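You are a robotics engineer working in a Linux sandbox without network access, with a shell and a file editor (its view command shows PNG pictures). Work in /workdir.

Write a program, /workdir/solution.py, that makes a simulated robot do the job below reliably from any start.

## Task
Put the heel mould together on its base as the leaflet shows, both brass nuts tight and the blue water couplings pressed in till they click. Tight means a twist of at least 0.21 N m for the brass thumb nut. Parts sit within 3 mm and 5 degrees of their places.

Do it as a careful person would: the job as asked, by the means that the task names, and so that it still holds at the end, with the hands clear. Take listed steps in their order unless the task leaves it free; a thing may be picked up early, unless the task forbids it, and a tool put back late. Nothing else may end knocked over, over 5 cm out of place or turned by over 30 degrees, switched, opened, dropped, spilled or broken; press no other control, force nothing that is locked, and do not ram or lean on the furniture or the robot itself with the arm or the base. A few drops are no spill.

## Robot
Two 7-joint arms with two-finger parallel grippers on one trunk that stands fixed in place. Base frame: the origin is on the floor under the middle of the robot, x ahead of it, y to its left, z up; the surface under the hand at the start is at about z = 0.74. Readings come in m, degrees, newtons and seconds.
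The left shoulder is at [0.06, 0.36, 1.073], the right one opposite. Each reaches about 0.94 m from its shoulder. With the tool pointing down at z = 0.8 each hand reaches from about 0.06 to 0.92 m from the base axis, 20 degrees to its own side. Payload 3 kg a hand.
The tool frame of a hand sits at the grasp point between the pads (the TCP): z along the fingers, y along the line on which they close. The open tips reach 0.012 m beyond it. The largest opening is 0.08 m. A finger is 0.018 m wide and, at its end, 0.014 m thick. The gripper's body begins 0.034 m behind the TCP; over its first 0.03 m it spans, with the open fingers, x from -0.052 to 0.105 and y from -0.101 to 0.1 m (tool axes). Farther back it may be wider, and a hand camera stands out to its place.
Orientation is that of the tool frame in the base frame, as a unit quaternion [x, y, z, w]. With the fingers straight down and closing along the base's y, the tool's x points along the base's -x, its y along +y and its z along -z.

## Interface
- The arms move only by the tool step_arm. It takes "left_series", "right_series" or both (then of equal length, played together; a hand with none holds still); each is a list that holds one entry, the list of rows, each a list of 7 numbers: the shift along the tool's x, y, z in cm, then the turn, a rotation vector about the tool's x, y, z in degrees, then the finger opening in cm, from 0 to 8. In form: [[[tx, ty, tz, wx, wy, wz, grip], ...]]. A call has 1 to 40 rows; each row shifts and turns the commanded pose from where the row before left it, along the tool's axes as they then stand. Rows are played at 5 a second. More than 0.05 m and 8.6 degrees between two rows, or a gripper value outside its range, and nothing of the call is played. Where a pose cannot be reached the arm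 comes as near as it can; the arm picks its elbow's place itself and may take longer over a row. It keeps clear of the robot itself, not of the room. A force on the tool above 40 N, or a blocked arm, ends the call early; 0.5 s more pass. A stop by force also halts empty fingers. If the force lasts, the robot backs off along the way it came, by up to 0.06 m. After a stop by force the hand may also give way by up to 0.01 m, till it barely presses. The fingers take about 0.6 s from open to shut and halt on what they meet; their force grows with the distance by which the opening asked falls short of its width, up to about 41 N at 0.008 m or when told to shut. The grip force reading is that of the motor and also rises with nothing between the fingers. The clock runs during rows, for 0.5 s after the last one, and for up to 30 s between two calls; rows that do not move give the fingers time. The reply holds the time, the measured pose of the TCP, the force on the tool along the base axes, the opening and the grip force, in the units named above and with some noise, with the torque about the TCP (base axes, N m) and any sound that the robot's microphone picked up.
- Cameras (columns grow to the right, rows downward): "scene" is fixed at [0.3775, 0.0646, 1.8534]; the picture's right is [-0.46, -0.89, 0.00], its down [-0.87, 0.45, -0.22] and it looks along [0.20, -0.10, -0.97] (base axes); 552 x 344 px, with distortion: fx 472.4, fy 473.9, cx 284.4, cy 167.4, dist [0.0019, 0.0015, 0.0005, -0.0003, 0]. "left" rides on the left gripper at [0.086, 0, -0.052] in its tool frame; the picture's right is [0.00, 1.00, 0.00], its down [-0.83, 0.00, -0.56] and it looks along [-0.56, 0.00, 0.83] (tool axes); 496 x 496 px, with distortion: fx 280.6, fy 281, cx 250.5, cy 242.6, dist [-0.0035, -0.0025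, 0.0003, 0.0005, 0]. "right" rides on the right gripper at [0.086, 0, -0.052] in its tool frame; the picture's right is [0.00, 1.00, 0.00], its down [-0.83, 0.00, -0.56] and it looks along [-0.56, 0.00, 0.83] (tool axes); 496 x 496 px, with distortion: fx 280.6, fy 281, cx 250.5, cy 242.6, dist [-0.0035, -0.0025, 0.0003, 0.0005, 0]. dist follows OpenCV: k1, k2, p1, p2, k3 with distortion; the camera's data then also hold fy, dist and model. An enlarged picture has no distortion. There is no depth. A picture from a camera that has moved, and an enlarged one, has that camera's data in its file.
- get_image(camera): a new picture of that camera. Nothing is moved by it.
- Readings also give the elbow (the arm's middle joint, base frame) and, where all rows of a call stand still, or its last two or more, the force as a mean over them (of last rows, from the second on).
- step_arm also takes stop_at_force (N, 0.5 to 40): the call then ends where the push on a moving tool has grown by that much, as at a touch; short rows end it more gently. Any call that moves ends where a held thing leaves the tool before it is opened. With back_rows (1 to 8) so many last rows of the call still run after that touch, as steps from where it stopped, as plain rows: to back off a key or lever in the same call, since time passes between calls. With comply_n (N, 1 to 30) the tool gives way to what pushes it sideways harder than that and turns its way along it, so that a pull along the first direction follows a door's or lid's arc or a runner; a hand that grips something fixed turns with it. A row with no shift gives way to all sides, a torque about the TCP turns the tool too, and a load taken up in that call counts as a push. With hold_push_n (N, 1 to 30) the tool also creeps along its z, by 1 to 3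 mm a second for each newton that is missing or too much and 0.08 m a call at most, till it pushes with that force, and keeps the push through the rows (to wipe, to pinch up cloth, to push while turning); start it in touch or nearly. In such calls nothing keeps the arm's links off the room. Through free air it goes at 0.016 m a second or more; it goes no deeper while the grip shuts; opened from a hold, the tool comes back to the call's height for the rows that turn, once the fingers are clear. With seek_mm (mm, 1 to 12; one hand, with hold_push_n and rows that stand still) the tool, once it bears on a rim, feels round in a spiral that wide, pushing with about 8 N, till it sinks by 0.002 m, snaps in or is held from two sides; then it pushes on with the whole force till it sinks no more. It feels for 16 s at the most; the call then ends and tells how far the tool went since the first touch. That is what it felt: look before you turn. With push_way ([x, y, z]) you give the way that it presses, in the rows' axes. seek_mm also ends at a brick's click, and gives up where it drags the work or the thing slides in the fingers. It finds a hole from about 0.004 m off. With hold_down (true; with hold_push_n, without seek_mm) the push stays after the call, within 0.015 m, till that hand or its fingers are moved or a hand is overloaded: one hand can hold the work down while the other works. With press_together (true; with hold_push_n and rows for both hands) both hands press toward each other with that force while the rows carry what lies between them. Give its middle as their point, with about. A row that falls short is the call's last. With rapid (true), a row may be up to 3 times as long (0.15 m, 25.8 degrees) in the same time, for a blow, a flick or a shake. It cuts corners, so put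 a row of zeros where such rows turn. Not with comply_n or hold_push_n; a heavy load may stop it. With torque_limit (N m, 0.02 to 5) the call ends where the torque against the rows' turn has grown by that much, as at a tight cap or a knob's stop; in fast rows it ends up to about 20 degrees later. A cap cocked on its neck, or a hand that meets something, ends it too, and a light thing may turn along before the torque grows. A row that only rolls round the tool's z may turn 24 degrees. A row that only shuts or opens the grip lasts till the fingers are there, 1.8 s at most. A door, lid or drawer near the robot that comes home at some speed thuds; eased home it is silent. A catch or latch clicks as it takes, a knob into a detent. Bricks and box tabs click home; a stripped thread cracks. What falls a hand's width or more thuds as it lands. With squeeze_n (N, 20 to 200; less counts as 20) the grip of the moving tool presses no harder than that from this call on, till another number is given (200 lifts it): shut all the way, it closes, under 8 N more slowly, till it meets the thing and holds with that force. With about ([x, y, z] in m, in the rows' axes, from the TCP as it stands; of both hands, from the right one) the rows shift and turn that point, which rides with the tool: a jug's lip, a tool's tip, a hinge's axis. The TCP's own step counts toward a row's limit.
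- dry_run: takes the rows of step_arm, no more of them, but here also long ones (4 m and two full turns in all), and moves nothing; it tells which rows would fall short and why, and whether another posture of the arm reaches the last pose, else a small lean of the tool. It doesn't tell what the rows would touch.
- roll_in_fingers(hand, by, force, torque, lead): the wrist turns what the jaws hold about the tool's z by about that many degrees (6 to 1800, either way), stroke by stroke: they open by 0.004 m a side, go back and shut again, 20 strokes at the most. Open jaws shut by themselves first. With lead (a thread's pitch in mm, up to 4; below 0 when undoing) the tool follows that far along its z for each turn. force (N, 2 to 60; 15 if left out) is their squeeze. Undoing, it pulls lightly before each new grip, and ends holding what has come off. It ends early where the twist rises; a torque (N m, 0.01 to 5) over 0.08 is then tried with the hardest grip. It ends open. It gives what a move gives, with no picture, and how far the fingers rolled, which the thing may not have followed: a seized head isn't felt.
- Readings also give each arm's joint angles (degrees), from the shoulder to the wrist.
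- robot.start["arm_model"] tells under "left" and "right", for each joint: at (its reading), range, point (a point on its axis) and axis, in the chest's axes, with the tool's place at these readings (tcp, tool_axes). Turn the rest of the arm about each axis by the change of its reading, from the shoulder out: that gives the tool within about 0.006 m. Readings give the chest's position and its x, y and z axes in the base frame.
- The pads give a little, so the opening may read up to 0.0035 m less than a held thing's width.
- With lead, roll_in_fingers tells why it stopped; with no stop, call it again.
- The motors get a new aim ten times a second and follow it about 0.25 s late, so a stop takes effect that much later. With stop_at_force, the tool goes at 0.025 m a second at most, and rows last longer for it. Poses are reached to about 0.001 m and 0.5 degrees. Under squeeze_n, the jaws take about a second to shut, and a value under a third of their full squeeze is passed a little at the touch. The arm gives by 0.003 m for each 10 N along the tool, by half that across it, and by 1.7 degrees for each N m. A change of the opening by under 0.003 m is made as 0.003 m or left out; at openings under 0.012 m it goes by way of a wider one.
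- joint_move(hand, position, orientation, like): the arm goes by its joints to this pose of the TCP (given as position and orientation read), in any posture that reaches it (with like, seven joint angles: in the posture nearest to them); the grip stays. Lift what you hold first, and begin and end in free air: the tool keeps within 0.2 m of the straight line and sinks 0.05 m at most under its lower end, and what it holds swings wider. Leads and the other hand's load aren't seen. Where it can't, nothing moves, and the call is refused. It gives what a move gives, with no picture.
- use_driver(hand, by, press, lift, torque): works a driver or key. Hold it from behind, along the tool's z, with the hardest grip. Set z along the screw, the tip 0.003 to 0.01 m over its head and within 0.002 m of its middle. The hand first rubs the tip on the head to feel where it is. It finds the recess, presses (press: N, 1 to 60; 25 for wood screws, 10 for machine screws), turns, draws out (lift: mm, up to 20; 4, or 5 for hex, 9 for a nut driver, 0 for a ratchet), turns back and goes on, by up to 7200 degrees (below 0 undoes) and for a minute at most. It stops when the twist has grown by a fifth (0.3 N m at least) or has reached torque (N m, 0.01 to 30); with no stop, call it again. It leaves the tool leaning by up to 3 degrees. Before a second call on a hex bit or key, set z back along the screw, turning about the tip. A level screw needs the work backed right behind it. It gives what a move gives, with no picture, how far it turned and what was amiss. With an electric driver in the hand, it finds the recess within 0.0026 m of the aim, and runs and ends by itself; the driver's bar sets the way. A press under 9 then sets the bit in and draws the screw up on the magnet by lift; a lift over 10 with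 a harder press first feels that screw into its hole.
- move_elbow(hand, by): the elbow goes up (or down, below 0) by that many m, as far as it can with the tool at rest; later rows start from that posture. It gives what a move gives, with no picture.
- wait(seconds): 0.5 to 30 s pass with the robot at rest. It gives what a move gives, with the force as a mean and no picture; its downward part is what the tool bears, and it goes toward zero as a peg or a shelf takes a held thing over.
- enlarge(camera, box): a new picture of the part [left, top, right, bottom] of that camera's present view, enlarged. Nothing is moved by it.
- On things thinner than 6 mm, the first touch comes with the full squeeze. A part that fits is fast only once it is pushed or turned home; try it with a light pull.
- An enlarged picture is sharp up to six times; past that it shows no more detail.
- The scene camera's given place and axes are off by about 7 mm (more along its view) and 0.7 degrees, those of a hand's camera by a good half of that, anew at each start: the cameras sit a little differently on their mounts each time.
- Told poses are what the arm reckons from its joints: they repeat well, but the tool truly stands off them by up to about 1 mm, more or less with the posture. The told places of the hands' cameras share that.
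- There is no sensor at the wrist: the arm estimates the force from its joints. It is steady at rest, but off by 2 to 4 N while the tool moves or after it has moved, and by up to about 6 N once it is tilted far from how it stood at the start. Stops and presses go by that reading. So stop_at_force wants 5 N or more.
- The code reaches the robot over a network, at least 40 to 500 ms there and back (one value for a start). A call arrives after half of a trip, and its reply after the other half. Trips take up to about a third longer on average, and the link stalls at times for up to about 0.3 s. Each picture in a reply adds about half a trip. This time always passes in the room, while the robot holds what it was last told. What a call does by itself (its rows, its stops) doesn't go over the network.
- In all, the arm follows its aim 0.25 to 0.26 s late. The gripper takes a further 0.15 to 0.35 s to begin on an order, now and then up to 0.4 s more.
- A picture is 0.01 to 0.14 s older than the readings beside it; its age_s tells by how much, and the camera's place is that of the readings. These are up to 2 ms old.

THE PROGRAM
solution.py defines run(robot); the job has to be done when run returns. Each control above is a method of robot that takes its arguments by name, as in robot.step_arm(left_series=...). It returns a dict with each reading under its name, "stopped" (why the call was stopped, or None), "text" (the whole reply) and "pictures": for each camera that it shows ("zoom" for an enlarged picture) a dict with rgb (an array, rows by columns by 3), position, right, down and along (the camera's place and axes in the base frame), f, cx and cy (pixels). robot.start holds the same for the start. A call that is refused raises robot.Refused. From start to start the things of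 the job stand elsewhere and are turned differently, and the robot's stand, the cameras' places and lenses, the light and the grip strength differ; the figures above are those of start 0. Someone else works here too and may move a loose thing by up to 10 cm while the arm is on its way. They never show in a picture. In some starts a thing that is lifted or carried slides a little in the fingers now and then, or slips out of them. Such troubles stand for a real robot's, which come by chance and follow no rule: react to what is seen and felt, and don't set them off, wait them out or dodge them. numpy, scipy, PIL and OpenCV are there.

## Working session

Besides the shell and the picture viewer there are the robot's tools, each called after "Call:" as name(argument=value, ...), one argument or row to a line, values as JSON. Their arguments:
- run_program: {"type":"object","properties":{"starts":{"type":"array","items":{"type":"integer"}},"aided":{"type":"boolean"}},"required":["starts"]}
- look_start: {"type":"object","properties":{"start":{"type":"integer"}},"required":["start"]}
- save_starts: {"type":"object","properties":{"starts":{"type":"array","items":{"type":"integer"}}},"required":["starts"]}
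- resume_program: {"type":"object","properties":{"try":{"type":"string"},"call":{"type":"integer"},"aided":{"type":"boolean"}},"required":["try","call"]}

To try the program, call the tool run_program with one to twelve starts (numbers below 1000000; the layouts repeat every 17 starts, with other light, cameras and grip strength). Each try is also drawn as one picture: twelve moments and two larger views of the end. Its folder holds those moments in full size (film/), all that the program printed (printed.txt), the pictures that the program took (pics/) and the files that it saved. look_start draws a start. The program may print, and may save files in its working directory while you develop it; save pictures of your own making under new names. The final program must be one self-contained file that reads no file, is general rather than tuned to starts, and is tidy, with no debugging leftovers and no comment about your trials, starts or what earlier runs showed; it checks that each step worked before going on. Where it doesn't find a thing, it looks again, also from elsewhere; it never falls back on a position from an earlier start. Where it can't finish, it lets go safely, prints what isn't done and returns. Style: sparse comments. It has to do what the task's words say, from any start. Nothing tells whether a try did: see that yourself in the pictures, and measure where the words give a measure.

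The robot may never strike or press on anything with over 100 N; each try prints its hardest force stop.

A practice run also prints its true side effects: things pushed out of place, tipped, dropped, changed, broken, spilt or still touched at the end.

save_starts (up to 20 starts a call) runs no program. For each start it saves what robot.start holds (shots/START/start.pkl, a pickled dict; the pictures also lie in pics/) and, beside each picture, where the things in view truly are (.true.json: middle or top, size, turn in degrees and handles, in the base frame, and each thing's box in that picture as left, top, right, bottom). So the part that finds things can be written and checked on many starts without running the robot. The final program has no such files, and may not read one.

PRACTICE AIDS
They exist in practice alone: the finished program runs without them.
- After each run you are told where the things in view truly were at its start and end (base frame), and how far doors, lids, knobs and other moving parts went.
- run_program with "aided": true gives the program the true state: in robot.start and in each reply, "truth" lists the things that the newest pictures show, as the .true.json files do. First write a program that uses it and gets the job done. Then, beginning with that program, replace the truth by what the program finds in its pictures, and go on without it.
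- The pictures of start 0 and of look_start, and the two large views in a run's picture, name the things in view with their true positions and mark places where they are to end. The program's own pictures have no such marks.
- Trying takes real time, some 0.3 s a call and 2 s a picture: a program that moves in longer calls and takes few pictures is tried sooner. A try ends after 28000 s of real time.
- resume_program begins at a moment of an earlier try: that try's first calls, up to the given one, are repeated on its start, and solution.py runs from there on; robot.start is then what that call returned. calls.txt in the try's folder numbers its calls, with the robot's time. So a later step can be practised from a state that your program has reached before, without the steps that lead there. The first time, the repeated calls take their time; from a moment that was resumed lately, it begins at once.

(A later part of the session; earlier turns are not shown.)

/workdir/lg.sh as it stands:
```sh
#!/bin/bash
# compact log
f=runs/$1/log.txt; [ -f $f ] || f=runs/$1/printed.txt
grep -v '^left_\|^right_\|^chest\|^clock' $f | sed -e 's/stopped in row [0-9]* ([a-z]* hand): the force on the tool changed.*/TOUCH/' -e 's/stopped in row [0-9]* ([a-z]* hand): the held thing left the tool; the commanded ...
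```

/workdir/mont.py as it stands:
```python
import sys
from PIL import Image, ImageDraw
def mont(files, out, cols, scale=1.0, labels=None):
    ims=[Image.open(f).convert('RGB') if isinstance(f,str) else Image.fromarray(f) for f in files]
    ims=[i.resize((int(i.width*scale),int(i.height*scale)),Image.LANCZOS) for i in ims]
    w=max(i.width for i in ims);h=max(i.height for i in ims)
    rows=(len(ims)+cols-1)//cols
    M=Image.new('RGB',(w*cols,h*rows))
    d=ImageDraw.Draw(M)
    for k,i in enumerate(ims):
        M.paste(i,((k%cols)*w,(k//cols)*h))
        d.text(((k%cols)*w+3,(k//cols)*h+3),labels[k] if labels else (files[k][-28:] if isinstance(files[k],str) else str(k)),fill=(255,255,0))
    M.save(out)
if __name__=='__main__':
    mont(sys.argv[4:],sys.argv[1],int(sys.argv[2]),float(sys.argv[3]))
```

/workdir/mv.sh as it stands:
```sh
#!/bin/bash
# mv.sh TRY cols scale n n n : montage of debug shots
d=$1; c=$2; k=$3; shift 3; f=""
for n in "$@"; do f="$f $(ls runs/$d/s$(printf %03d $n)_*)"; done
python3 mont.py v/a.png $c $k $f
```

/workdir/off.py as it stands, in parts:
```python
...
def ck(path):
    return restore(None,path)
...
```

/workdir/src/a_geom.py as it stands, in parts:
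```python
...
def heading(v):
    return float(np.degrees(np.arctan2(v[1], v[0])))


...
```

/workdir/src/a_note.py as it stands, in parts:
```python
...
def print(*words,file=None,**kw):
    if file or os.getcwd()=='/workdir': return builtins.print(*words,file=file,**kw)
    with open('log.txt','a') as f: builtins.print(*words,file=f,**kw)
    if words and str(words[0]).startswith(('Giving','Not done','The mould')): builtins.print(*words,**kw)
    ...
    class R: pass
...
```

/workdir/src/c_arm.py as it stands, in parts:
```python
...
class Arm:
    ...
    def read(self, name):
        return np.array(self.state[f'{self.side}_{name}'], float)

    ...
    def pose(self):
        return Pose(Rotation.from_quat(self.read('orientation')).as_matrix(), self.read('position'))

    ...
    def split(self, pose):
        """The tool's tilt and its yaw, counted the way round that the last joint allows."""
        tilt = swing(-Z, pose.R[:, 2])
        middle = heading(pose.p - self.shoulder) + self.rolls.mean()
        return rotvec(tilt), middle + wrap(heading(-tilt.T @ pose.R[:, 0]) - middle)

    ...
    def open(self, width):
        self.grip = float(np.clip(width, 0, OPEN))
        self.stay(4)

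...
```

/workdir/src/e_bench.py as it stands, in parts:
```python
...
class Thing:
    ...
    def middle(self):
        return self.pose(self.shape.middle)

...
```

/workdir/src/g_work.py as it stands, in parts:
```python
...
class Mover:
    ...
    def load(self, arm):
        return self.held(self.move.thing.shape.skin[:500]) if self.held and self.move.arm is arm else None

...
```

```bash
cd /workdir; grep -h "leant" runs/026_start71/log.txt | cut -c1-500; W=190 ./lg.sh 026_start71 | awk '/clock 1788.2/{p=1} p' | grep -v "^CK\| lower\| host\| shut\| no " | cut -c1-140 | head -120; ./mv.sh 026_start71 4 0.4 29 31 60 61 65 66 68 73
```

```text
  STOP stopped in row 3 (left hand): the arm was blocked (forearm on something outside); the commanded pose is now the measured one 0.02 [0.851 0.234 0.773] the left forearm leant on something, up to 41 N | hardest press of base, trunk or arm so far: 39 N | stops so far: 1
  lower [ 3.3 -2.9 16.5] [-1.1  1.8  0.5] stopped in row 3 (left hand): the arm was blocked (forearm on something outside); the commanded pose is now the measured one the left forearm leant on something, up to 41 N | hardest press of base, trunk or arm so far: 39 N | stops so far: 1
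== guide pillar [0.452 -0.002 0.747] to guide pillar at +96 mm right 9.45 yaw -176 lean 46 z 17.3 > yaw 117 lean -44 z 80.4 clock 1788.2
 s078 confirm 0.66 0.8 5.65 0.48 0.64
 identify 0.64 0.8 5.47
 dry right hand would fall short: row 5, 6 (row 5: joint 1 at its end (1 is at the shoulder); short by 0.019 m and 7.0 degrees; another post
 dry right hand would fall short: row 6, 7 (row 6: joint 1 at its end (1 is at the shoulder); short by 0.03 m and 0.0 degrees; another postu
 dry right hand would fall short: row 6, 7 (row 6: joint 1 at its end (1 is at the shoulder); short by 0.018 m and 8.0 degrees; another post
 dry right hand would fall short: row 7, 8 (row 7: joint 1 at its end (1 is at the shoulder); short by 0.03 m and 0.0 degrees; another postu
Retrying: the move is out of reach
== guide pillar [0.452 -0.002 0.747] to [0.49 0.026 0.747] right 10.38 yaw 3 lean 8 z 16.7 > yaw 33 lean 8 z 16.8 clock 1800.2
 s079 confirm 0.64 0.96 7.05 1.65 0.33
 identify 0.73 0.74 6.41
 s080 confirm 0.71 0.93 7.69 0.49 0.21
 identify 0.75 0.75 6.67
== guide pillar [0.45 -0. 0.747] to guide pillar at +96 mm right 9.47 yaw -147 lean 46 z 17.1 > yaw 117 lean -44 z 80.4 clock 1841.2
 s081 confirm 0.8 0.99 9.42 0.35 0.12
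 identify 0.8 0.83 7.97
 dry right hand would fall short: row 6, 7 (row 6: joint 1 at its end (1 is at the shoulder); short by 0.017 m and 7.0 degrees; another post
 dry right hand would fall short: row 7, 8 (row 7: joint 1 at its end (1 is at the shoulder); short by 0.028 m and 0.0 degrees; another post
 dry right hand would fall short: row 7, 8 (row 7: joint 1 at its end (1 is at the shoulder); short by 0.015 m and 8.0 degrees; another post
 dry right hand would fall short: row 8, 9 (row 8: joint 1 at its end (1 is at the shoulder); short by 0.028 m and 0.0 degrees; another post
Retrying: the move is out of reach
== guide pillar [0.45 -0.001 0.747] to [0.536 -0.046 0.747] right 10.38 yaw 33 lean 8 z 14.9 > yaw 3 lean 8 z 15.2 clock 1852.4
 s082 confirm 0.73 0.92 7.99 1.61 0.79
 identify 0.73 0.8 6.89
 s083 confirm 0.67 0.91 6.97 1.02 0.5
 identify 0.69 0.79 6.2
== guide pillar [0.489 -0.048 0.746] to guide pillar at +96 mm right 9.44 yaw -177 lean 46 z 17.0 > yaw 117 lean -44 z 80.5 clock 1892.7
 s084 confirm 0.61 0.99 6.62 1.73 0.12
 identify 0.72 0.76 6.34
 dry right hand would fall short: row 5, 6 (row 5: joint 1 at its end (1 is at the shoulder); short by 0.017 m and 7.0 degrees; another post
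 dry right hand would fall short: row 6, 7 (row 6: joint 1 at its end (1 is at the shoulder); short by 0.028 m and 0.0 degrees; another post
 dry right hand would fall short: row 6, 7 (row 6: joint 1 at its end (1 is at the shoulder); short by 0.017 m and 7.0 degrees; another post
 dry right hand would fall short: row 7, 8 (row 7: joint 1 at its end (1 is at the shoulder); short by 0.028 m and 0.0 degrees; another post
Retrying: the move is out of reach
== guide pillar [0.487 -0.049 0.747] to [0.529 -0.023 0.747] right 10.44 yaw 2 lean 8 z 16.8 > yaw 32 lean 8 z 16.7 clock 1904.2
 s085 confirm 0.63 0.92 6.42 1.99 1.5
 identify 0.74 0.76 6.69
Retrying: the guide pillar lies otherwise than thought
== guide pillar [0.489 -0.049 0.745] to [0.402 -0.001 0.747] left 10.37 yaw -178 lean 0 z 15.0 > yaw 2 lean -0 z 16.8 clock 1917.3
 s086 confirm 0.55 0.86 4.66 4.8 0.31
 identify 0.54 0.85 4.44
Retrying: the guide pillar lies otherwise than thought
== guide pillar [0.485 -0.047 0.745] to [0.529 -0.023 0.747] right 10.78 yaw 2 lean 8 z 15.2 > yaw 32 lean 8 z 17.2 clock 1933.8
 s087 confirm 0.68 0.86 6.7 4.84 0.01
 identify 0.75 0.81 7.32
Retrying: the guide pillar lies otherwise than thought
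== guide pillar [0.487 -0.048 0.747] to guide pillar at +96 mm right 9.3 yaw 3 lean 46 z 17.3 > yaw 65 lean -44 z 77.4 clock 1950.7
 s088 confirm 0.68 0.99 7.62 0.35 0.01
 identify 0.8 0.79 7.69
 HEARD heard: thud | hardest press of base, trunk or arm so far: 39 N | stops so far: 1 1973.9
 STOP SLIP 0.0 [0.569 -0.002 0.896] heard: thud | hardest press of base, trunk or arm so far: 39 N | stops so far: 1
Retrying: the guide pillar slipped out
 socket guide pillar [0.875 0.31 0.744] 0.13 0.0 0.5 -0.0
 socket guide pillar [0.764 0.267 0.744] 0.13 0.0 0.5 -0.0
 socket guide pillar [0.836 -0.255 0.744] 0.11 0.0 0.5 -0.0
 socket guide pillar [0.716 -0.26 0.744] 0.11 0.0 0.5 -0.0
found guide pillar [0.5426 0.0327 0.7467] 89 0.59 0.81 4.93 0.0 0
== guide pillar [0.543 0.033 0.747] to guide pillar at +96 mm right 9.99 yaw -166 lean 50 z 16.8 > yaw 120 lean -40 z 80.5 clock 1986.2
 s089 confirm 0.74 0.75 6.52 1.14 0.47
 identify 0.61 0.78 4.89
 dry right hand would fall short: row 6, 7 (row 6: joint 1 at its end (1 is at the shoulder); short by 0.021 m and 13.0 degrees; another pos
 dry right hand would fall short: row 7, 8 (row 7: joint 1 at its end (1 is at the shoulder); short by 0.043 m and 0.0 degrees; another post
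 dry right hand would fall short: row 7, 8 (row 7: joint 1 at its end (1 is at the shoulder); short by 0.022 m and 12.0 degrees; another pos
 dry right hand would fall short: row 8, 9 (row 8: joint 1, 2 at its end (1 is at the shoulder); short by 0.041 m and 0.0 degrees; another p
Retrying: the move is out of reach
== guide pillar [0.542 0.034 0.747] to [0.55 0.029 0.747] right 10.67 yaw 14 lean 0 z 16.5 > yaw -1 lean 0 z 16.9 clock 1995.2
 s090 confirm 0.82 0.84 8.68 1.62 0.42
 identify 0.82 0.83 8.48
 s091 confirm 0.57 0.77 4.16 2.01 0.01
 identify 0.68 0.72 5.35
== guide pillar [0.502 0.027 0.747] to guide pillar at +96 mm right 9.9 yaw 177 lean 46 z 17.4 > yaw 60 lean -44 z 80.4 clock 2035.5
 s092 confirm 0.71 0.78 6.28 0.29 0.83
 identify 0.66 0.78 5.49
 s093 in hand 0.71 [-0.1 -1. -0.1] [0.3 0. -0.3]
 s095 seated [0.79 0.75 0.72] [0.2 -0.1 -0.2] 0.05 True
== cover plate [0.479 -0.309 0.748] to cover plate right 1.96 yaw -0 lean 15 z 16.3 > yaw 90 lean 15 z 100.3 clock 2084.2
 s096 confirm 0.9 0.99 22.78 0.21 0.09
 dry right hand would fall short: row 5, 6 (row 5: joint 1 at its end (1 is at the shoulder); short by 0.046 m and 12.0 degrees; another pos
 dry right hand would fall short: row 6, 7 (row 6: joint 1 at its end (1 is at the shoulder); short by 0.09 m and 0.0 degrees; another postu
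 dry right hand would fall short: row 6, 7 (row 6: joint 1 at its end (1 is at the shoulder); short by 0.046 m and 12.0 degrees; another pos
 dry right hand would fall short: row 7, 8 (row 7: joint 1 at its end (1 is at the shoulder); short by 0.09 m and 0.0 degrees; another postu
Retrying: the move is out of reach
== cover plate [0.479 -0.309 0.748] to cover plate right 2.35 yaw 180 lean -15 z 16.3 > yaw 90 lean -15 z 100.3 clock 2090.5
 s097 confirm 0.89 0.98 22.28 0.41 0.06
 s098 in hand 0.87 [-0.4 -0.9 0.3] [0.1 -0.1 0.2]
 s100 seated [0.82 0.78 0.73] [0.6 -0. -0.9] 0.26 True
== thumb nut [0.463 -0.189 0.75 ] to thumb nut at +128 mm left 1.32 yaw -45 lean 0 z 14.7 > yaw -44 lean -0 z 110.2 clock 2136.3
 s101 confirm 0.9 0.96 12.21 1.39 0.01
 s102 in hand 0.9 [-0.1 -0.5 0. ] [0. 0. -0.]
 roll [-1.1 1.1 4.8] None hardest press of base, trunk or arm so far: 39 N | stops so far: 1 | fingers rolled: 1050.0 | strokes: 7 2245.3
 roll [-0.3 1.5 4.4] None hardest press of base, trunk or arm so far: 39 N | stops so far: 1 | fingers rolled: 547.0 | strokes: 5 2305.4
 roll [-0.7 1.3 3.3] TWIST hardest press of base, trunk or arm so far: 39 N | stops so far: 1 | fingers rolled: 531.0 | strokes: 5 2364.1
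 roll [-0.4 1.5 3.4] TWIST hardest press of base, trunk or arm so far: 39 N | stops so far: 1 | fingers rolled: 0.0 | strokes: 2 2377.3
 s104 seated [0.84 0.81 0.76] [-0.2 0.2 -0.1] 0.38 True
== thumb nut [0.708 -0.175 0.75 ] to [0.502 -0.03 0.74 ] right 2.16 yaw -105 lean 25 z 20.5 > yaw 0 lean 25 z 20.3 clock 2382.8
 s105 confirm 0.84 0.93 11.15 0.22 0.0
 s106 confirm 0.85 0.95 11.43 1.71 0.0
== thumb nut [0.504 -0.029 0.75 ] to thumb nut at -128 mm right 0.49 yaw 120 lean 0 z 19.2 > yaw -45 lean -0 z 114.7 clock 2427.7
 s107 confirm 0.91 0.95 12.33 0.51 0.01
 s108 in hand 0.85 [-1.1 0.6 0.1] [-0.1 0.2 0. ]
 roll [-0.3 -0.8 4.1] None hardest press of base, trunk or arm so far: 39 N | stops so far: 1 | fingers rolled: 910.0 | strokes: 6 2530.3
 roll [-0.8 -0.4 0.7] None hardest press of base, trunk or arm so far: 39 N | stops so far: 1 | fingers rolled: 900.0 | strokes: 6 2598.0
 roll [-0.7 -0.7 -0.3] TWIST hardest press of base, trunk or arm so far: 39 N | stops so far: 1 | fingers rolled: 364.0 | strokes: 5 2646.4
 roll [-0.7 -0.8 -0.3] TWIST hardest press of base, trunk or arm so far: 39 N | stops so far: 1 | fingers rolled: 1.0 | strokes: 2 2659.4
 s110 seated [0.83 0.78 0.74] [0.5 0.2 -0.3] 0.26 True
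== sprue bush [0.788 0.209 0.756] to sprue bush at +32 mm left 0.14 yaw 0 lean 0 z 33.3 > yaw -60 lean -0 z 108.9 clock 2664.9
 s111 confirm 0.93 0.84 10.32 0.67 0.0
 s112 in hand 0.92 [-0.4 -0.3 0.3] [-0.2 -0. 0. ]
 push -5.8 [-2.5 1.3 20.9] None hardest press of base, trunk or arm so far: 39 N | stops so far: 1
 push -4.3 [-4.6 0.9 21.8] None hardest press of base, trunk or arm so far: 39 N | stops so far: 1
 push -3.2 [-5.4 1.6 23.8] None hardest press of base, trunk or arm so far: 39 N | stops so far: 1
 push -0.1 [-5.8 1.8 25.5] None hardest press of base, trunk or arm so far: 39 N | stops so far: 1
 s114 seated [0.88 0.84 0.79] [0.4 0.3 -0.7] 0.33 True
== sprue bush [0.842 -0.349 0.756] to sprue bush at -32 mm right 0.97 yaw 90 lean 0 z 33.1 > yaw 61 lean -0 z 108.9 clock 2721.4
 s115 confirm 0.92 0.8 9.62 0.32 0.0
 s116 in hand 0.9 [-0.3 -0.6 0.2] [-0.2 -0. 0. ]
 push -8.5 [-8.3 -0.3 19. ] None hardest press of base, trunk or arm so far: 39 N | stops so far: 1
 push -5.4 [-10.6 -2.4 23.6] None hardest press of base, trunk or arm so far: 39 N | stops so far: 1
 push -0.1 [-10.8 -2.6 23.8] None hardest press of base, trunk or arm so far: 39 N | stops so far: 1
 s118 seated [0.81 0.74 0.81] [0.7 0.5 0.9] 1.37 True
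```

View /workdir/v/a.png

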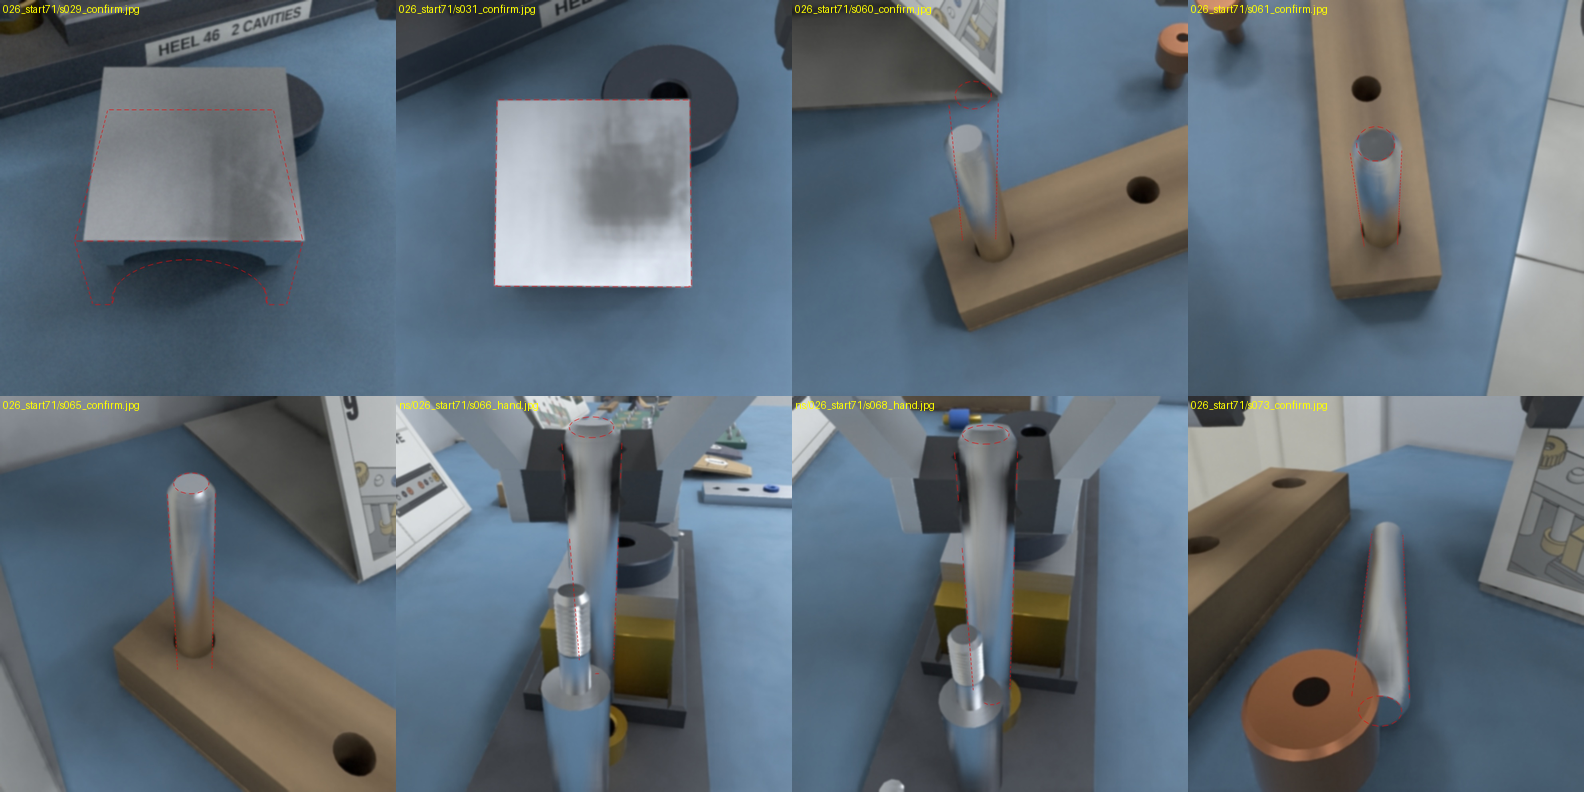

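```bash
cd /workdir; python3 - <<'E'
import pickle,numpy as np
np.set_printoptions(suppress=True,precision=3,linewidth=170)
s=pickle.load(open('shots/0/start.pkl','rb'))
for k in ('left','right'):
    m=s['arm_model'][k]
    for q in m: print(k,q,np.array(m[q]))
E
grep -n "0.8[45][0-9] 0.23" runs/026_start71/arm.txt; cat runs/026_start7*/arm.txt | wc -l
```

```text
left at [  2.92 -13.58   6.16 130.75   1.67  62.83   8.2 ]
left range [[-164.  164.]
 [ -99.   99.]
 [-164.  164.]
 [   6.  174.]
 [-164.  164.]
 [ -33.  179.]
 [-209.  119.]]
left point [[ 0.06   0.36   0.   ]
 [ 0.06   0.36   0.   ]
 [-0.014  0.364  0.307]
 [ 0.065  0.351  0.326]
 [ 0.44   0.295  0.224]
 [ 0.44   0.295  0.224]
 [ 0.527  0.282  0.117]]
left axis [[ 0.     0.    -1.   ]
 [ 0.051  0.999  0.   ]
 [ 0.234 -0.012 -0.972]
 [ 0.155  0.988  0.025]
 [-0.88   0.126  0.458]
 [ 0.142  0.99  -0.001]
 [ 0.001  0.001  1.   ]]
left slides [False False False False False False False]
left tcp [0.527 0.282 0.017]
left tool_axes [[-1.    -0.001  0.001]
 [-0.001  1.    -0.001]
 [-0.001 -0.001 -1.   ]]
right at [  9.47   4.2    4.68 113.64  -0.38  62.23  14.33]
right range [[-164.  164.]
 [ -99.   99.]
 [-164.  164.]
 [   6.  174.]
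 [-164.  164.]
 [ -33.  179.]
 [-209.  119.]]
right point [[ 0.06  -0.36   0.   ]
 [ 0.06  -0.36   0.   ]
 [ 0.083 -0.356  0.315]
 [ 0.163 -0.336  0.309]
 [ 0.529 -0.243  0.203]
 [ 0.529 -0.243  0.203]
 [ 0.614 -0.221  0.096]]
right axis [[ 0.     0.     1.   ]
 [-0.165  0.986  0.   ]
 [ 0.072  0.012  0.997]
 [-0.244  0.97   0.006]
 [ 0.857  0.219 -0.467]
 [-0.247  0.969  0.   ]
 [-0.001 -0.    -1.   ]]
right slides [False False False False False False False]
right tcp [ 0.614 -0.221 -0.004]
right tool_axes [[-1.     0.     0.001]
 [ 0.     1.    -0.   ]
 [-0.001 -0.    -1.   ]]
139:left 0.848 0.236 0.817 -0.763 2.522 0.202 0.656 32.429 -43.12 -125.4 -86.4 110.5 73.1 67.8 43.5 24.4 0.3069 0.146 1.064
1188
```

```bash
cd /workdir; cat > k1.py <<'E'
import numpy as np,glob
np.set_printoptions(suppress=True,precision=2,linewidth=190)
from scipy.spatial.transform import Rotation as Ro
for f in sorted(glob.glob('runs/026_start7[1567]/arm.txt')):
  for side in ('left','right'):
    out=[]
    for l in open(f):
        w=l.split()
        if w[0]!=side: continue
        v=np.array(w[1:],float); p,R=v[:3],Ro.from_rotvec(v[3:6]).as_matrix(); q=v[9:16]; e=v[16:19]
        k=1 if side=='left' else -1
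        sh=np.array([.06,.36*k,1.073]); wr=p-.207*R[:,2]-sh; o=wr/np.linalg.norm(wr); up=np.array([0,0,1.])-o*o[2]; up/=np.linalg.norm(up); s=np.cross(up,o)*k
        out.append(f"{np.degrees(np.arctan2((e-sh)@s,(e-sh)@up)):.0f}/{q[0]:.0f}")
    print(f[5:16],side,' '.join(out))
E
python3 k1.py
```

```text
026_start71 left 2/24 -1/20 0/8 -1/7 -1/6 -2/6 1/19 1/20 -3/32 10/12 17/7 -3/-27 26/9 3/4 4/-11 24/19 2/16 19/17 1/-17 13/20 14/14 1/-18 9/23 6/23 3/18 9/26 -2/15 -0/26 0/2 -1/19 0/7 -1/6 -3/8 -3/7 -0/20 0/22 10/2 -0/21 11/-2 -4/-29 11/-7 -4/-29 6/-6 24/-35 -7/-22 -10/-32 12/-32 21/-20 24/-16 26/-3 19/-12 -9/-40 21/-12 44/-36 33/-142 -21/-115 -20/-95 42/-134 4/-90 -10/-100 -41/-115 -17/-101 -40/-116 -41/-85 -56/-91 -54/-92 -60/-108 -43/-87 -49/-152 -49/-149 -65/-144 -51/-148 -75/-139 -59/-146 -40/-118 -65/-154 -66/-139 -59/-142 -56/-135 -82/-125 -44/-140 -44/-140 -50/-88 -35/-79 -24/-101 -33/-77 -52/-82 -51/-111 -56/-96 -66/-130 -58/-107 -52/-94 -55/-105 -74/-95
026_start71 right 5/-9 -2/14 -1/2 1/2 2/2 2/3 4/16 3/16 -0/29 12/9 21/2 -7/-36 26/4 13/-1 -5/-32 31/10 23/-41 5/21 6/23 6/-6 0/17 -5/34 14/11 -0/33 4/23 -5/21 -9/16 -11/14 -9/28 -4/33 16/14 -6/43 -43/90 -21/118 42/159 98/164 75/69 58/125 65/94 64/119 64/139 67/147 66/163 66/146 76/69 82/164 62/60 73/164 82/141 49/141 51/53 69/128 66/154 56/56 66/140 60/164 74/158 66/151 61/60 67/164 50/160 79/148 79/152 59/143 79/150 79/144 51/150 80/142 82/73 79/142 78/157 68/162 84/150 71/151 83/156 79/156 56/164 86/158 56/108 78/103 77/156 60/59 32/154 53/160 65/148 47/154 51/54 70/152 65/161 59/59
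026_start75 left 1/27 1/32 -1/21 0/17 1/16 0/16 3/29 3/30 -2/42 11/26 20/20 -1/-23 13/16 8/35 12/6 -2/55 12/7 -8/16 -5/25 -24/26 12/10 -8/17 -23/32 -16/29 -3/5 0/41 1/33 -2/28 -5/25 -8/25 -5/36 -2/39 17/15 -16/25 -8/16 -15/24 -8/18 17/7 -22/37 -6/15 -20/14 2/6 8/-3 6/23 8/-2 -14/8 -19/24 -37/37 -4/78 12/67 -13/64 -25/50 -29/44 -27/51 -20/65 37/42 74/164 78/159 74/164 76/149 88/164 87/158 65/63 -4/31 15/11 -12/25 1/1 1/35 0/28 -1/23 -3/21 -3/20 -0/32 1/34 13/8 -11/22 -3/13 -10/22 -1/12 11/10 -16/34 19/20 -12/38 20/21 -27/25 -34/45 -24/21 -3/75 11/67 -12/63 -23/48 -29/44 -28/51 -20/65 37/41 -43/36 -35/28 -44/37 -31/32 -20/31 -46/53 -26/111 -28/49 -34/102 -49/35 -51/53 -41/30 -23/121 -24/144 22/141 38/155 44/160 69/164 82/73 86/163 89/159 84/163 89/160 82/162 90/164 85/74 -4/31 14/10 -7/20 -34/39 -48/47 -9/105 24/89 24/140 37/156 43/160 74/164 75/164 85/74 87/163 91/159 86/163 83/156 95/164 86/154 84/158 81/160 75/163 81/71 -5/32 16/13 -6/18 -34/39 -50/48 -10/108 25/90 25/138 38/155 44/160 69/164 82/73 84/163 88/159 84/164 82/157 95/164 86/154 84/154 80/153 75/158 80/71 -5/31 15/12 -27/14 -27/31 -41/42 -5/90 17/79 -19/73 -31/55 -36/49 -34/54 -27/72 44/48 74/164 79/159 74/164 98/164 86/163 86/163 72/66 -4/31 15/11 -20/20 -27/40 -14/16 -2/62 7/53 -7/47 -16/41 -20/36 -18/45 -12/56 28/31 -34/30 -45/46 -9/22 -30/28 -39/37 -30/28 -30/37 -6/26 -48/47 -25/114 -27/49 -34/102
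026_start75 right 5/-9 -3/10 3/-5 -1/-3 -2/-2 -3/-3 -0/10 -0/11 -0/20 5/2 9/-6 19/2 1/44 14/-11 4/48 1/9 0/18 14/-12 -6/11 6/40 -0/39 -2/26 0/20 1/17 6/16 4/17 2/29 2/25 6/5 20/-12 1/4 14/-0 4/32 11/1 14/-9 4/40 9/6 7/2 1/-18 2/29 1/39 7/-4 -1/43 -10/40 -9/45 -14/45 25/27 12/46 19/32 -9/38 -22/28 -27/24 -20/44 -7/53 30/34 -20/47 31/34 -21/68 31/35 17/55 25/40 -15/52 -29/35 -32/28 -27/52 -12/68 36/41 -28/54 38/42 35/144 37/41 22/63 32/47 23/103 36/126 40/133 36/142 26/122 43/47 45/161 50/53 54/135 49/52 35/77 46/57 41/97 47/120 51/129 47/136 43/118 55/56 48/160 53/55 58/134 52/54 38/79 49/59 45/96 49/120 53/128 50/136 46/117 57/58 50/158 56/57 62/134 55/56 42/82 53/61 50/96 52/119 56/127 54/135 51/117 60/60 53/157 59/59 65/133 59/58 45/84 56/62 53/96 56/118 59/126 57/134 54/117 63/62 56/156 62/61 69/132 61/60 49/87 60/64 57/96 60/118 62/125 59/134 57/117 66/63 59/156 65/63 72/132 65/62 53/89 63/66 61/96 63/117 65/125 62/133 61/117 70/66 62/155 69/65 76/132
026_start76 left 2/20 -2/21 -2/10 0/7 1/7 1/7 4/20 3/21 0/33 11/13 19/7 -6/-33 9/-18 11/-45 -21/-62 -31/-101 -23/-96 -12/-115 6/-97 22/-117 -14/-112 -29/-129 -34/-136 -32/-122 -21/-108 41/-135 -17/-86 -11/-97 34/-142 -24/-94 -22/-94 -7/-88 36/-140 -24/-93 -4/-77 40/-136 -23/-95 -16/-90 -32/-94 -18/-56 -29/-79 -36/-81 -17/-54 23/-24 36/5 -14/-50 14/-26 33/-8 -17/-55 -48/-69 -44/-108 -31/-75 -46/-147 -31/-113 -27/-70 -25/-99 -33/-111 -51/-89 -60/-110 -54/-94 -52/-95 -28/-118 34/-142
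026_start76 right 5/-8 -4/15 0/2 -0/2 -0/2 -0/2 2/16 1/16 0/27 8/7 14/-0 26/1 -0/41 18/-4 0/33 -5/26 -1/25 12/-0 10/16 3/7 1/-19 14/15 10/35 28/-1 6/19 8/9 32/-12 31/-10 13/6 5/27 3/34 15/3 3/16 4/11 13/8 -3/34 -13/60 -37/73 -32/68 -14/46 -9/53 9/14 -15/48 25/27 6/52 16/38 -6/41 -19/34 -22/28 -18/44 -9/54 -12/58 -3/36 -9/65 -13/59 -2/35 -12/76 41/46 46/157 44/162 63/156 35/160 59/59 37/125 59/58 46/122 58/58 53/145 52/152 50/151 43/159 46/158 75/139 72/147 75/143 78/71 -17/107 -16/106 45/-1 32/-10 24/2 -7/-37 4/2 9/9 -20/9 12/17 9/-2 10/5 -0/-20 10/36 -6/38 17/15 -14/23 -12/42 21/22 -12/49 -18/54 26/29 -26/22 -25/62 -6/62 -22/59 31/35 -29/35 -25/76 -22/78 -3/13 -10/42 19/19
026_start77 left 2/21 -2/22 -1/10 0/8 1/8 1/8 4/21 3/22 0/34 11/14 19/8 -6/-33 21/4 14/10 -3/-28 8/-6 33/-5 -17/-55 24/-7 31/-6 -16/-52 25/-23 48/1 46/-131 63/-24 54/-24 51/-127 62/-60 58/-31 29/28 11/20 3/-12 70/122 66/142 46/163 43/47
026_start77 right 7/-5 -4/17 1/4 -0/4 -1/3 -2/3 1/16 1/17 -0/28 7/8 12/2 -5/-32 29/10 22/4 10/1 16/14 34/25 4/8 4/21 19/8 6/25 6/13 4/19 13/-0 4/27 6/18 -1/30 6/22 5/-8 89/-36 63/-28 56/-31 33/-4 15/-6 38/-17 31/-21 19/-7 18/10 -4/-28 15/-15 6/23 6/-6 -1/6 -2/24 11/5 1/61 -17/52 -41/47 -20/55 2/-16 18/30 6/22 7/-5 2/14 23/2 28/-10 53/-46 34/-142
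```

```bash
cd /workdir; W=190 ./lg.sh 026_start75 | awk '/clock 779.6/{p=1} p' | grep -v "^CK\| host" | cut -c1-160 | head -50; ./lg.sh 026_start75 | grep -m3 "found rack\|found cover"; python3 - <<'E'
exec(open('off.py').read())
j=ck('026_start75/'+sorted(glob.glob('runs/026_start75/ck_7*'))[-1].split('/')[-1])
for t in j.bench.things: print(t.shape.name,t.middle.round(3),round(heading(t.pose.R[:,0])))
E
```

```text
== locking block [0.892 0.145 0.761] to [0.476 -0.048 0.74 ] left 9.88 yaw -86 lean -8 z 48.5 > yaw 4 lean -8 z 48.5 clock 779.6
 s042 confirm 0.9 0.98 15.82 0.46 0.14
 lower [-0.6 -0.5 -0.3] [-1.3 -0.7 0.7] None 
 shut 0.0 62.2 22.5
Retrying: the grip on the locking block failed
== locking block [0.891 0.144 0.761] to [0.476 -0.048 0.74 ] left 10.92 yaw -176 lean 43 z 47.9 > yaw 64 lean 43 z 47.8 clock 807.9
 s043 confirm 0.35 0.48 -2.03 4.63 1.64
 identify 0.55 0.76 3.96
Retrying: the locking block lies otherwise than thought
== locking block [0.91 0.141 0.764] to [0.476 -0.048 0.74 ] left 13.29 yaw 2 lean -43 z 50.4 > yaw -58 lean -43 z 47.6 clock 819.1
 s044 confirm 0.79 0.95 12.34 6.94 1.12
Retrying: the locking block lies otherwise than thought
== locking block [0.917 0.142 0.764] to [0.476 -0.048 0.74 ] left 15.19 yaw -178 lean 43 z 49.1 > yaw 92 lean 43 z 46.1 clock 830.9
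 s045 confirm 0.86 0.99 14.13 5.57 0.53
Retrying: the locking block lies otherwise than thought
Retrying: no grip is found on the locking block
found locking block [0.9223 0.1413 0.7608] 0 0.86 0.98 15.88 0.0 0
Retrying: no grip is found on the locking block
 no locking block [0.6454 -0.5594 0.761 ] 0 0.23 0.69 -2.13 0.4 0
 no locking block [0.5716 -0.5832 0.761 ] 0 0.29 0.6 -2.16 0.37 0
 no locking block [0.5074 -0.5674 0.761 ] 0 0.29 0.53 -3.07 0.21 0
 no locking block [0.9413 0.141 0.767 ] 89 0.34 0.69 -0.54 0.07 1
 no locking block [0.6037 -0.5481 0.761 ] 179 0.21 0.69 -3.16 0.3 1
hunch locking block [0.96 0.14 0.752] 0.54
hunch locking block [0.922 0.142 0.752] 0.41
 no locking block [0.8904 0.1407 0.7612] 0 0.39 0.51 -1.11 0.11 1
hunch locking block [0.866 0.142 0.752] -0.14
hunch locking block [0.844 0.186 0.752] -0.7
 socket locking block [0.635 -0.076 0.76 ] 2.47 0.49 0.04 -5.6
found locking block [0.9218 0.163 0.761 ] 0 0.55 0.98 5.01 0.05 0
 no locking block [0.8993 0.117 0.761 ] 0 0.63 0.77 3.0 0.0 0
== locking block [0.922 0.163 0.761] to [0.476 -0.048 0.74 ] left 8.2 yaw -46 lean -46 z 41.7 > yaw -106 lean -46 z 41.7 clock 1086.3
 s046 confirm 0.31 0.55 -2.22 4.25 0.47
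 identify 0 0 -9
Retrying: the locking block is not where it was
 no locking block [0.6572 -0.5669 0.761 ] 0 0.21 0.76 -2.01 0.45 0
 no locking block [0.6083 -0.5469 0.761 ] 0 0.3 0.71 -0.51 0.32 1
 no locking block [0.6576 -0.5837 0.747 ] 90 0.29 0.71 -1.11 0.32 1
 no locking block [0.9379 0.1412 0.767 ] 90 0.28 0.71 -1.52 0.07 1
hunch locking block [0.964 0.14 0.752] 0.48
hunch locking block [0.914 0.144 0.752] 0.33
hunch locking block [0.84 0.186 0.752] -0.67
 dry left hand would fall short: row 2, 3, 4, 5, 6, 7, 8, 9 (row 2: joint 1 at its end (1 is at the shoulder); short by 0.002 m and 8.0 degrees; another posture
 dry left hand would fall short: row 10, 11 (row 10: joint 1 at its end (1 is at the shoulder); short by 0.011 m and 7.0 degrees; another posture of the arm rea
 dry left hand would fall short: row 10, 11 (row 10: joint 1 at its end (1 is at the shoulder); short by 0.015 m and 0.0 degrees; another posture of the arm rea
 dry left hand would fall short: row 12, 13 (row 12: joint 1 at its end (1 is at the shoulder); short by 0.015 m and 0.0 degrees; another posture of the arm rea
hunch locking block [0.984 0.112 0.752] -0.33
 socket locking block [0.635 -0.076 0.76 ] 4.51 0.55 0.04 -4.33
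found locking block [0.9282 0.1543 0.7669] 90 0.69 0.93 5.72 0.0 0
 no locking block [0.902 0.1164 0.761 ] 0 0.62 0.75 2.51 0.0 0
found rack [0.7491 -0.4436 0.7407] 89.47 0.94 0.94 13.69
found rack [0.6931 0.1822 0.7401] 90.25 0.9 0.96 13.55
found cover plate [0.7722 -0.1768 0.7401] 0.84 0.77 0.99 14.32
base [ 0.635 -0.145  0.796] 0
leaflet [ 0.818 -0.134  0.74 ] 0
rack [ 0.749 -0.444  0.754] 89
rack [0.693 0.182 0.753] 90
guide pillar [ 0.81  -0.444  0.793] 89
guide pillar [0.753 0.183 0.793] 90
seat core [0.522 0.124 0.748] 0
seat core [ 0.503 -0.161  0.748] 0
locking block [0.892 0.145 0.761] 94
thumb nut [ 0.458 -0.523  0.75 ] 0
thumb nut [0.646 0.057 0.75 ] 0
water coupling [ 0.659 -0.406  0.749] -12
water coupling [0.765 0.096 0.749] -10
sprue bush [0.452 0.052 0.757] -165
sprue bush [0.372 0.1   0.757] -165
cover plate [ 0.286 -0.124  0.748] 4
core pin [ 0.635 -0.113  0.764] 0
core pin [ 0.635 -0.178  0.764] 0
cavity block [ 0.635 -0.127  0.786] 90
cavity block [ 0.635 -0.163  0.786] -90
cavity block [ 0.635 -0.192  0.786] 90
cavity block [ 0.635 -0.098  0.786] -90
locking block [ 0.635 -0.214  0.781] 90
```

```bash
cd /workdir; ./mv.sh 026_start75 4 0.4 42 43 45 46; ls runs/026_start75/film | head -20; grep -n " 7[789][0-9]\.\| 80[0-9]\." runs/026_start75/calls.txt | cut -c1-150
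```

```text
00_0s.png
01_55s.png
02_151s.png
03_258s.png
04_413s.png
05_640s.png
06_978s.png
07_1211s.png
08_1515s.png
09_1868s.png
10_2438s.png
11_2964s.png
385:385 771.5 s step_arm
386:386 772.7 s step_arm
387:387 774.5 s step_arm
388:388 776.5 s step_arm
389:389 777.6 s step_arm
390:390 779.6 s step_arm
391:391 779.9 s enlarge
392:392 784.4 s dry_run
393:393 789.6 s step_arm
394:394 789.9 s dry_run
395:395 795.3 s step_arm
396:396 795.6 s enlarge
397:397 796.1 s dry_run
398:398 797.7 s step_arm
399:399 800.7 s step_arm
400:400 802.7 s step_arm
401:401 805.3 s step_arm
402:402 807.9 s step_arm
```

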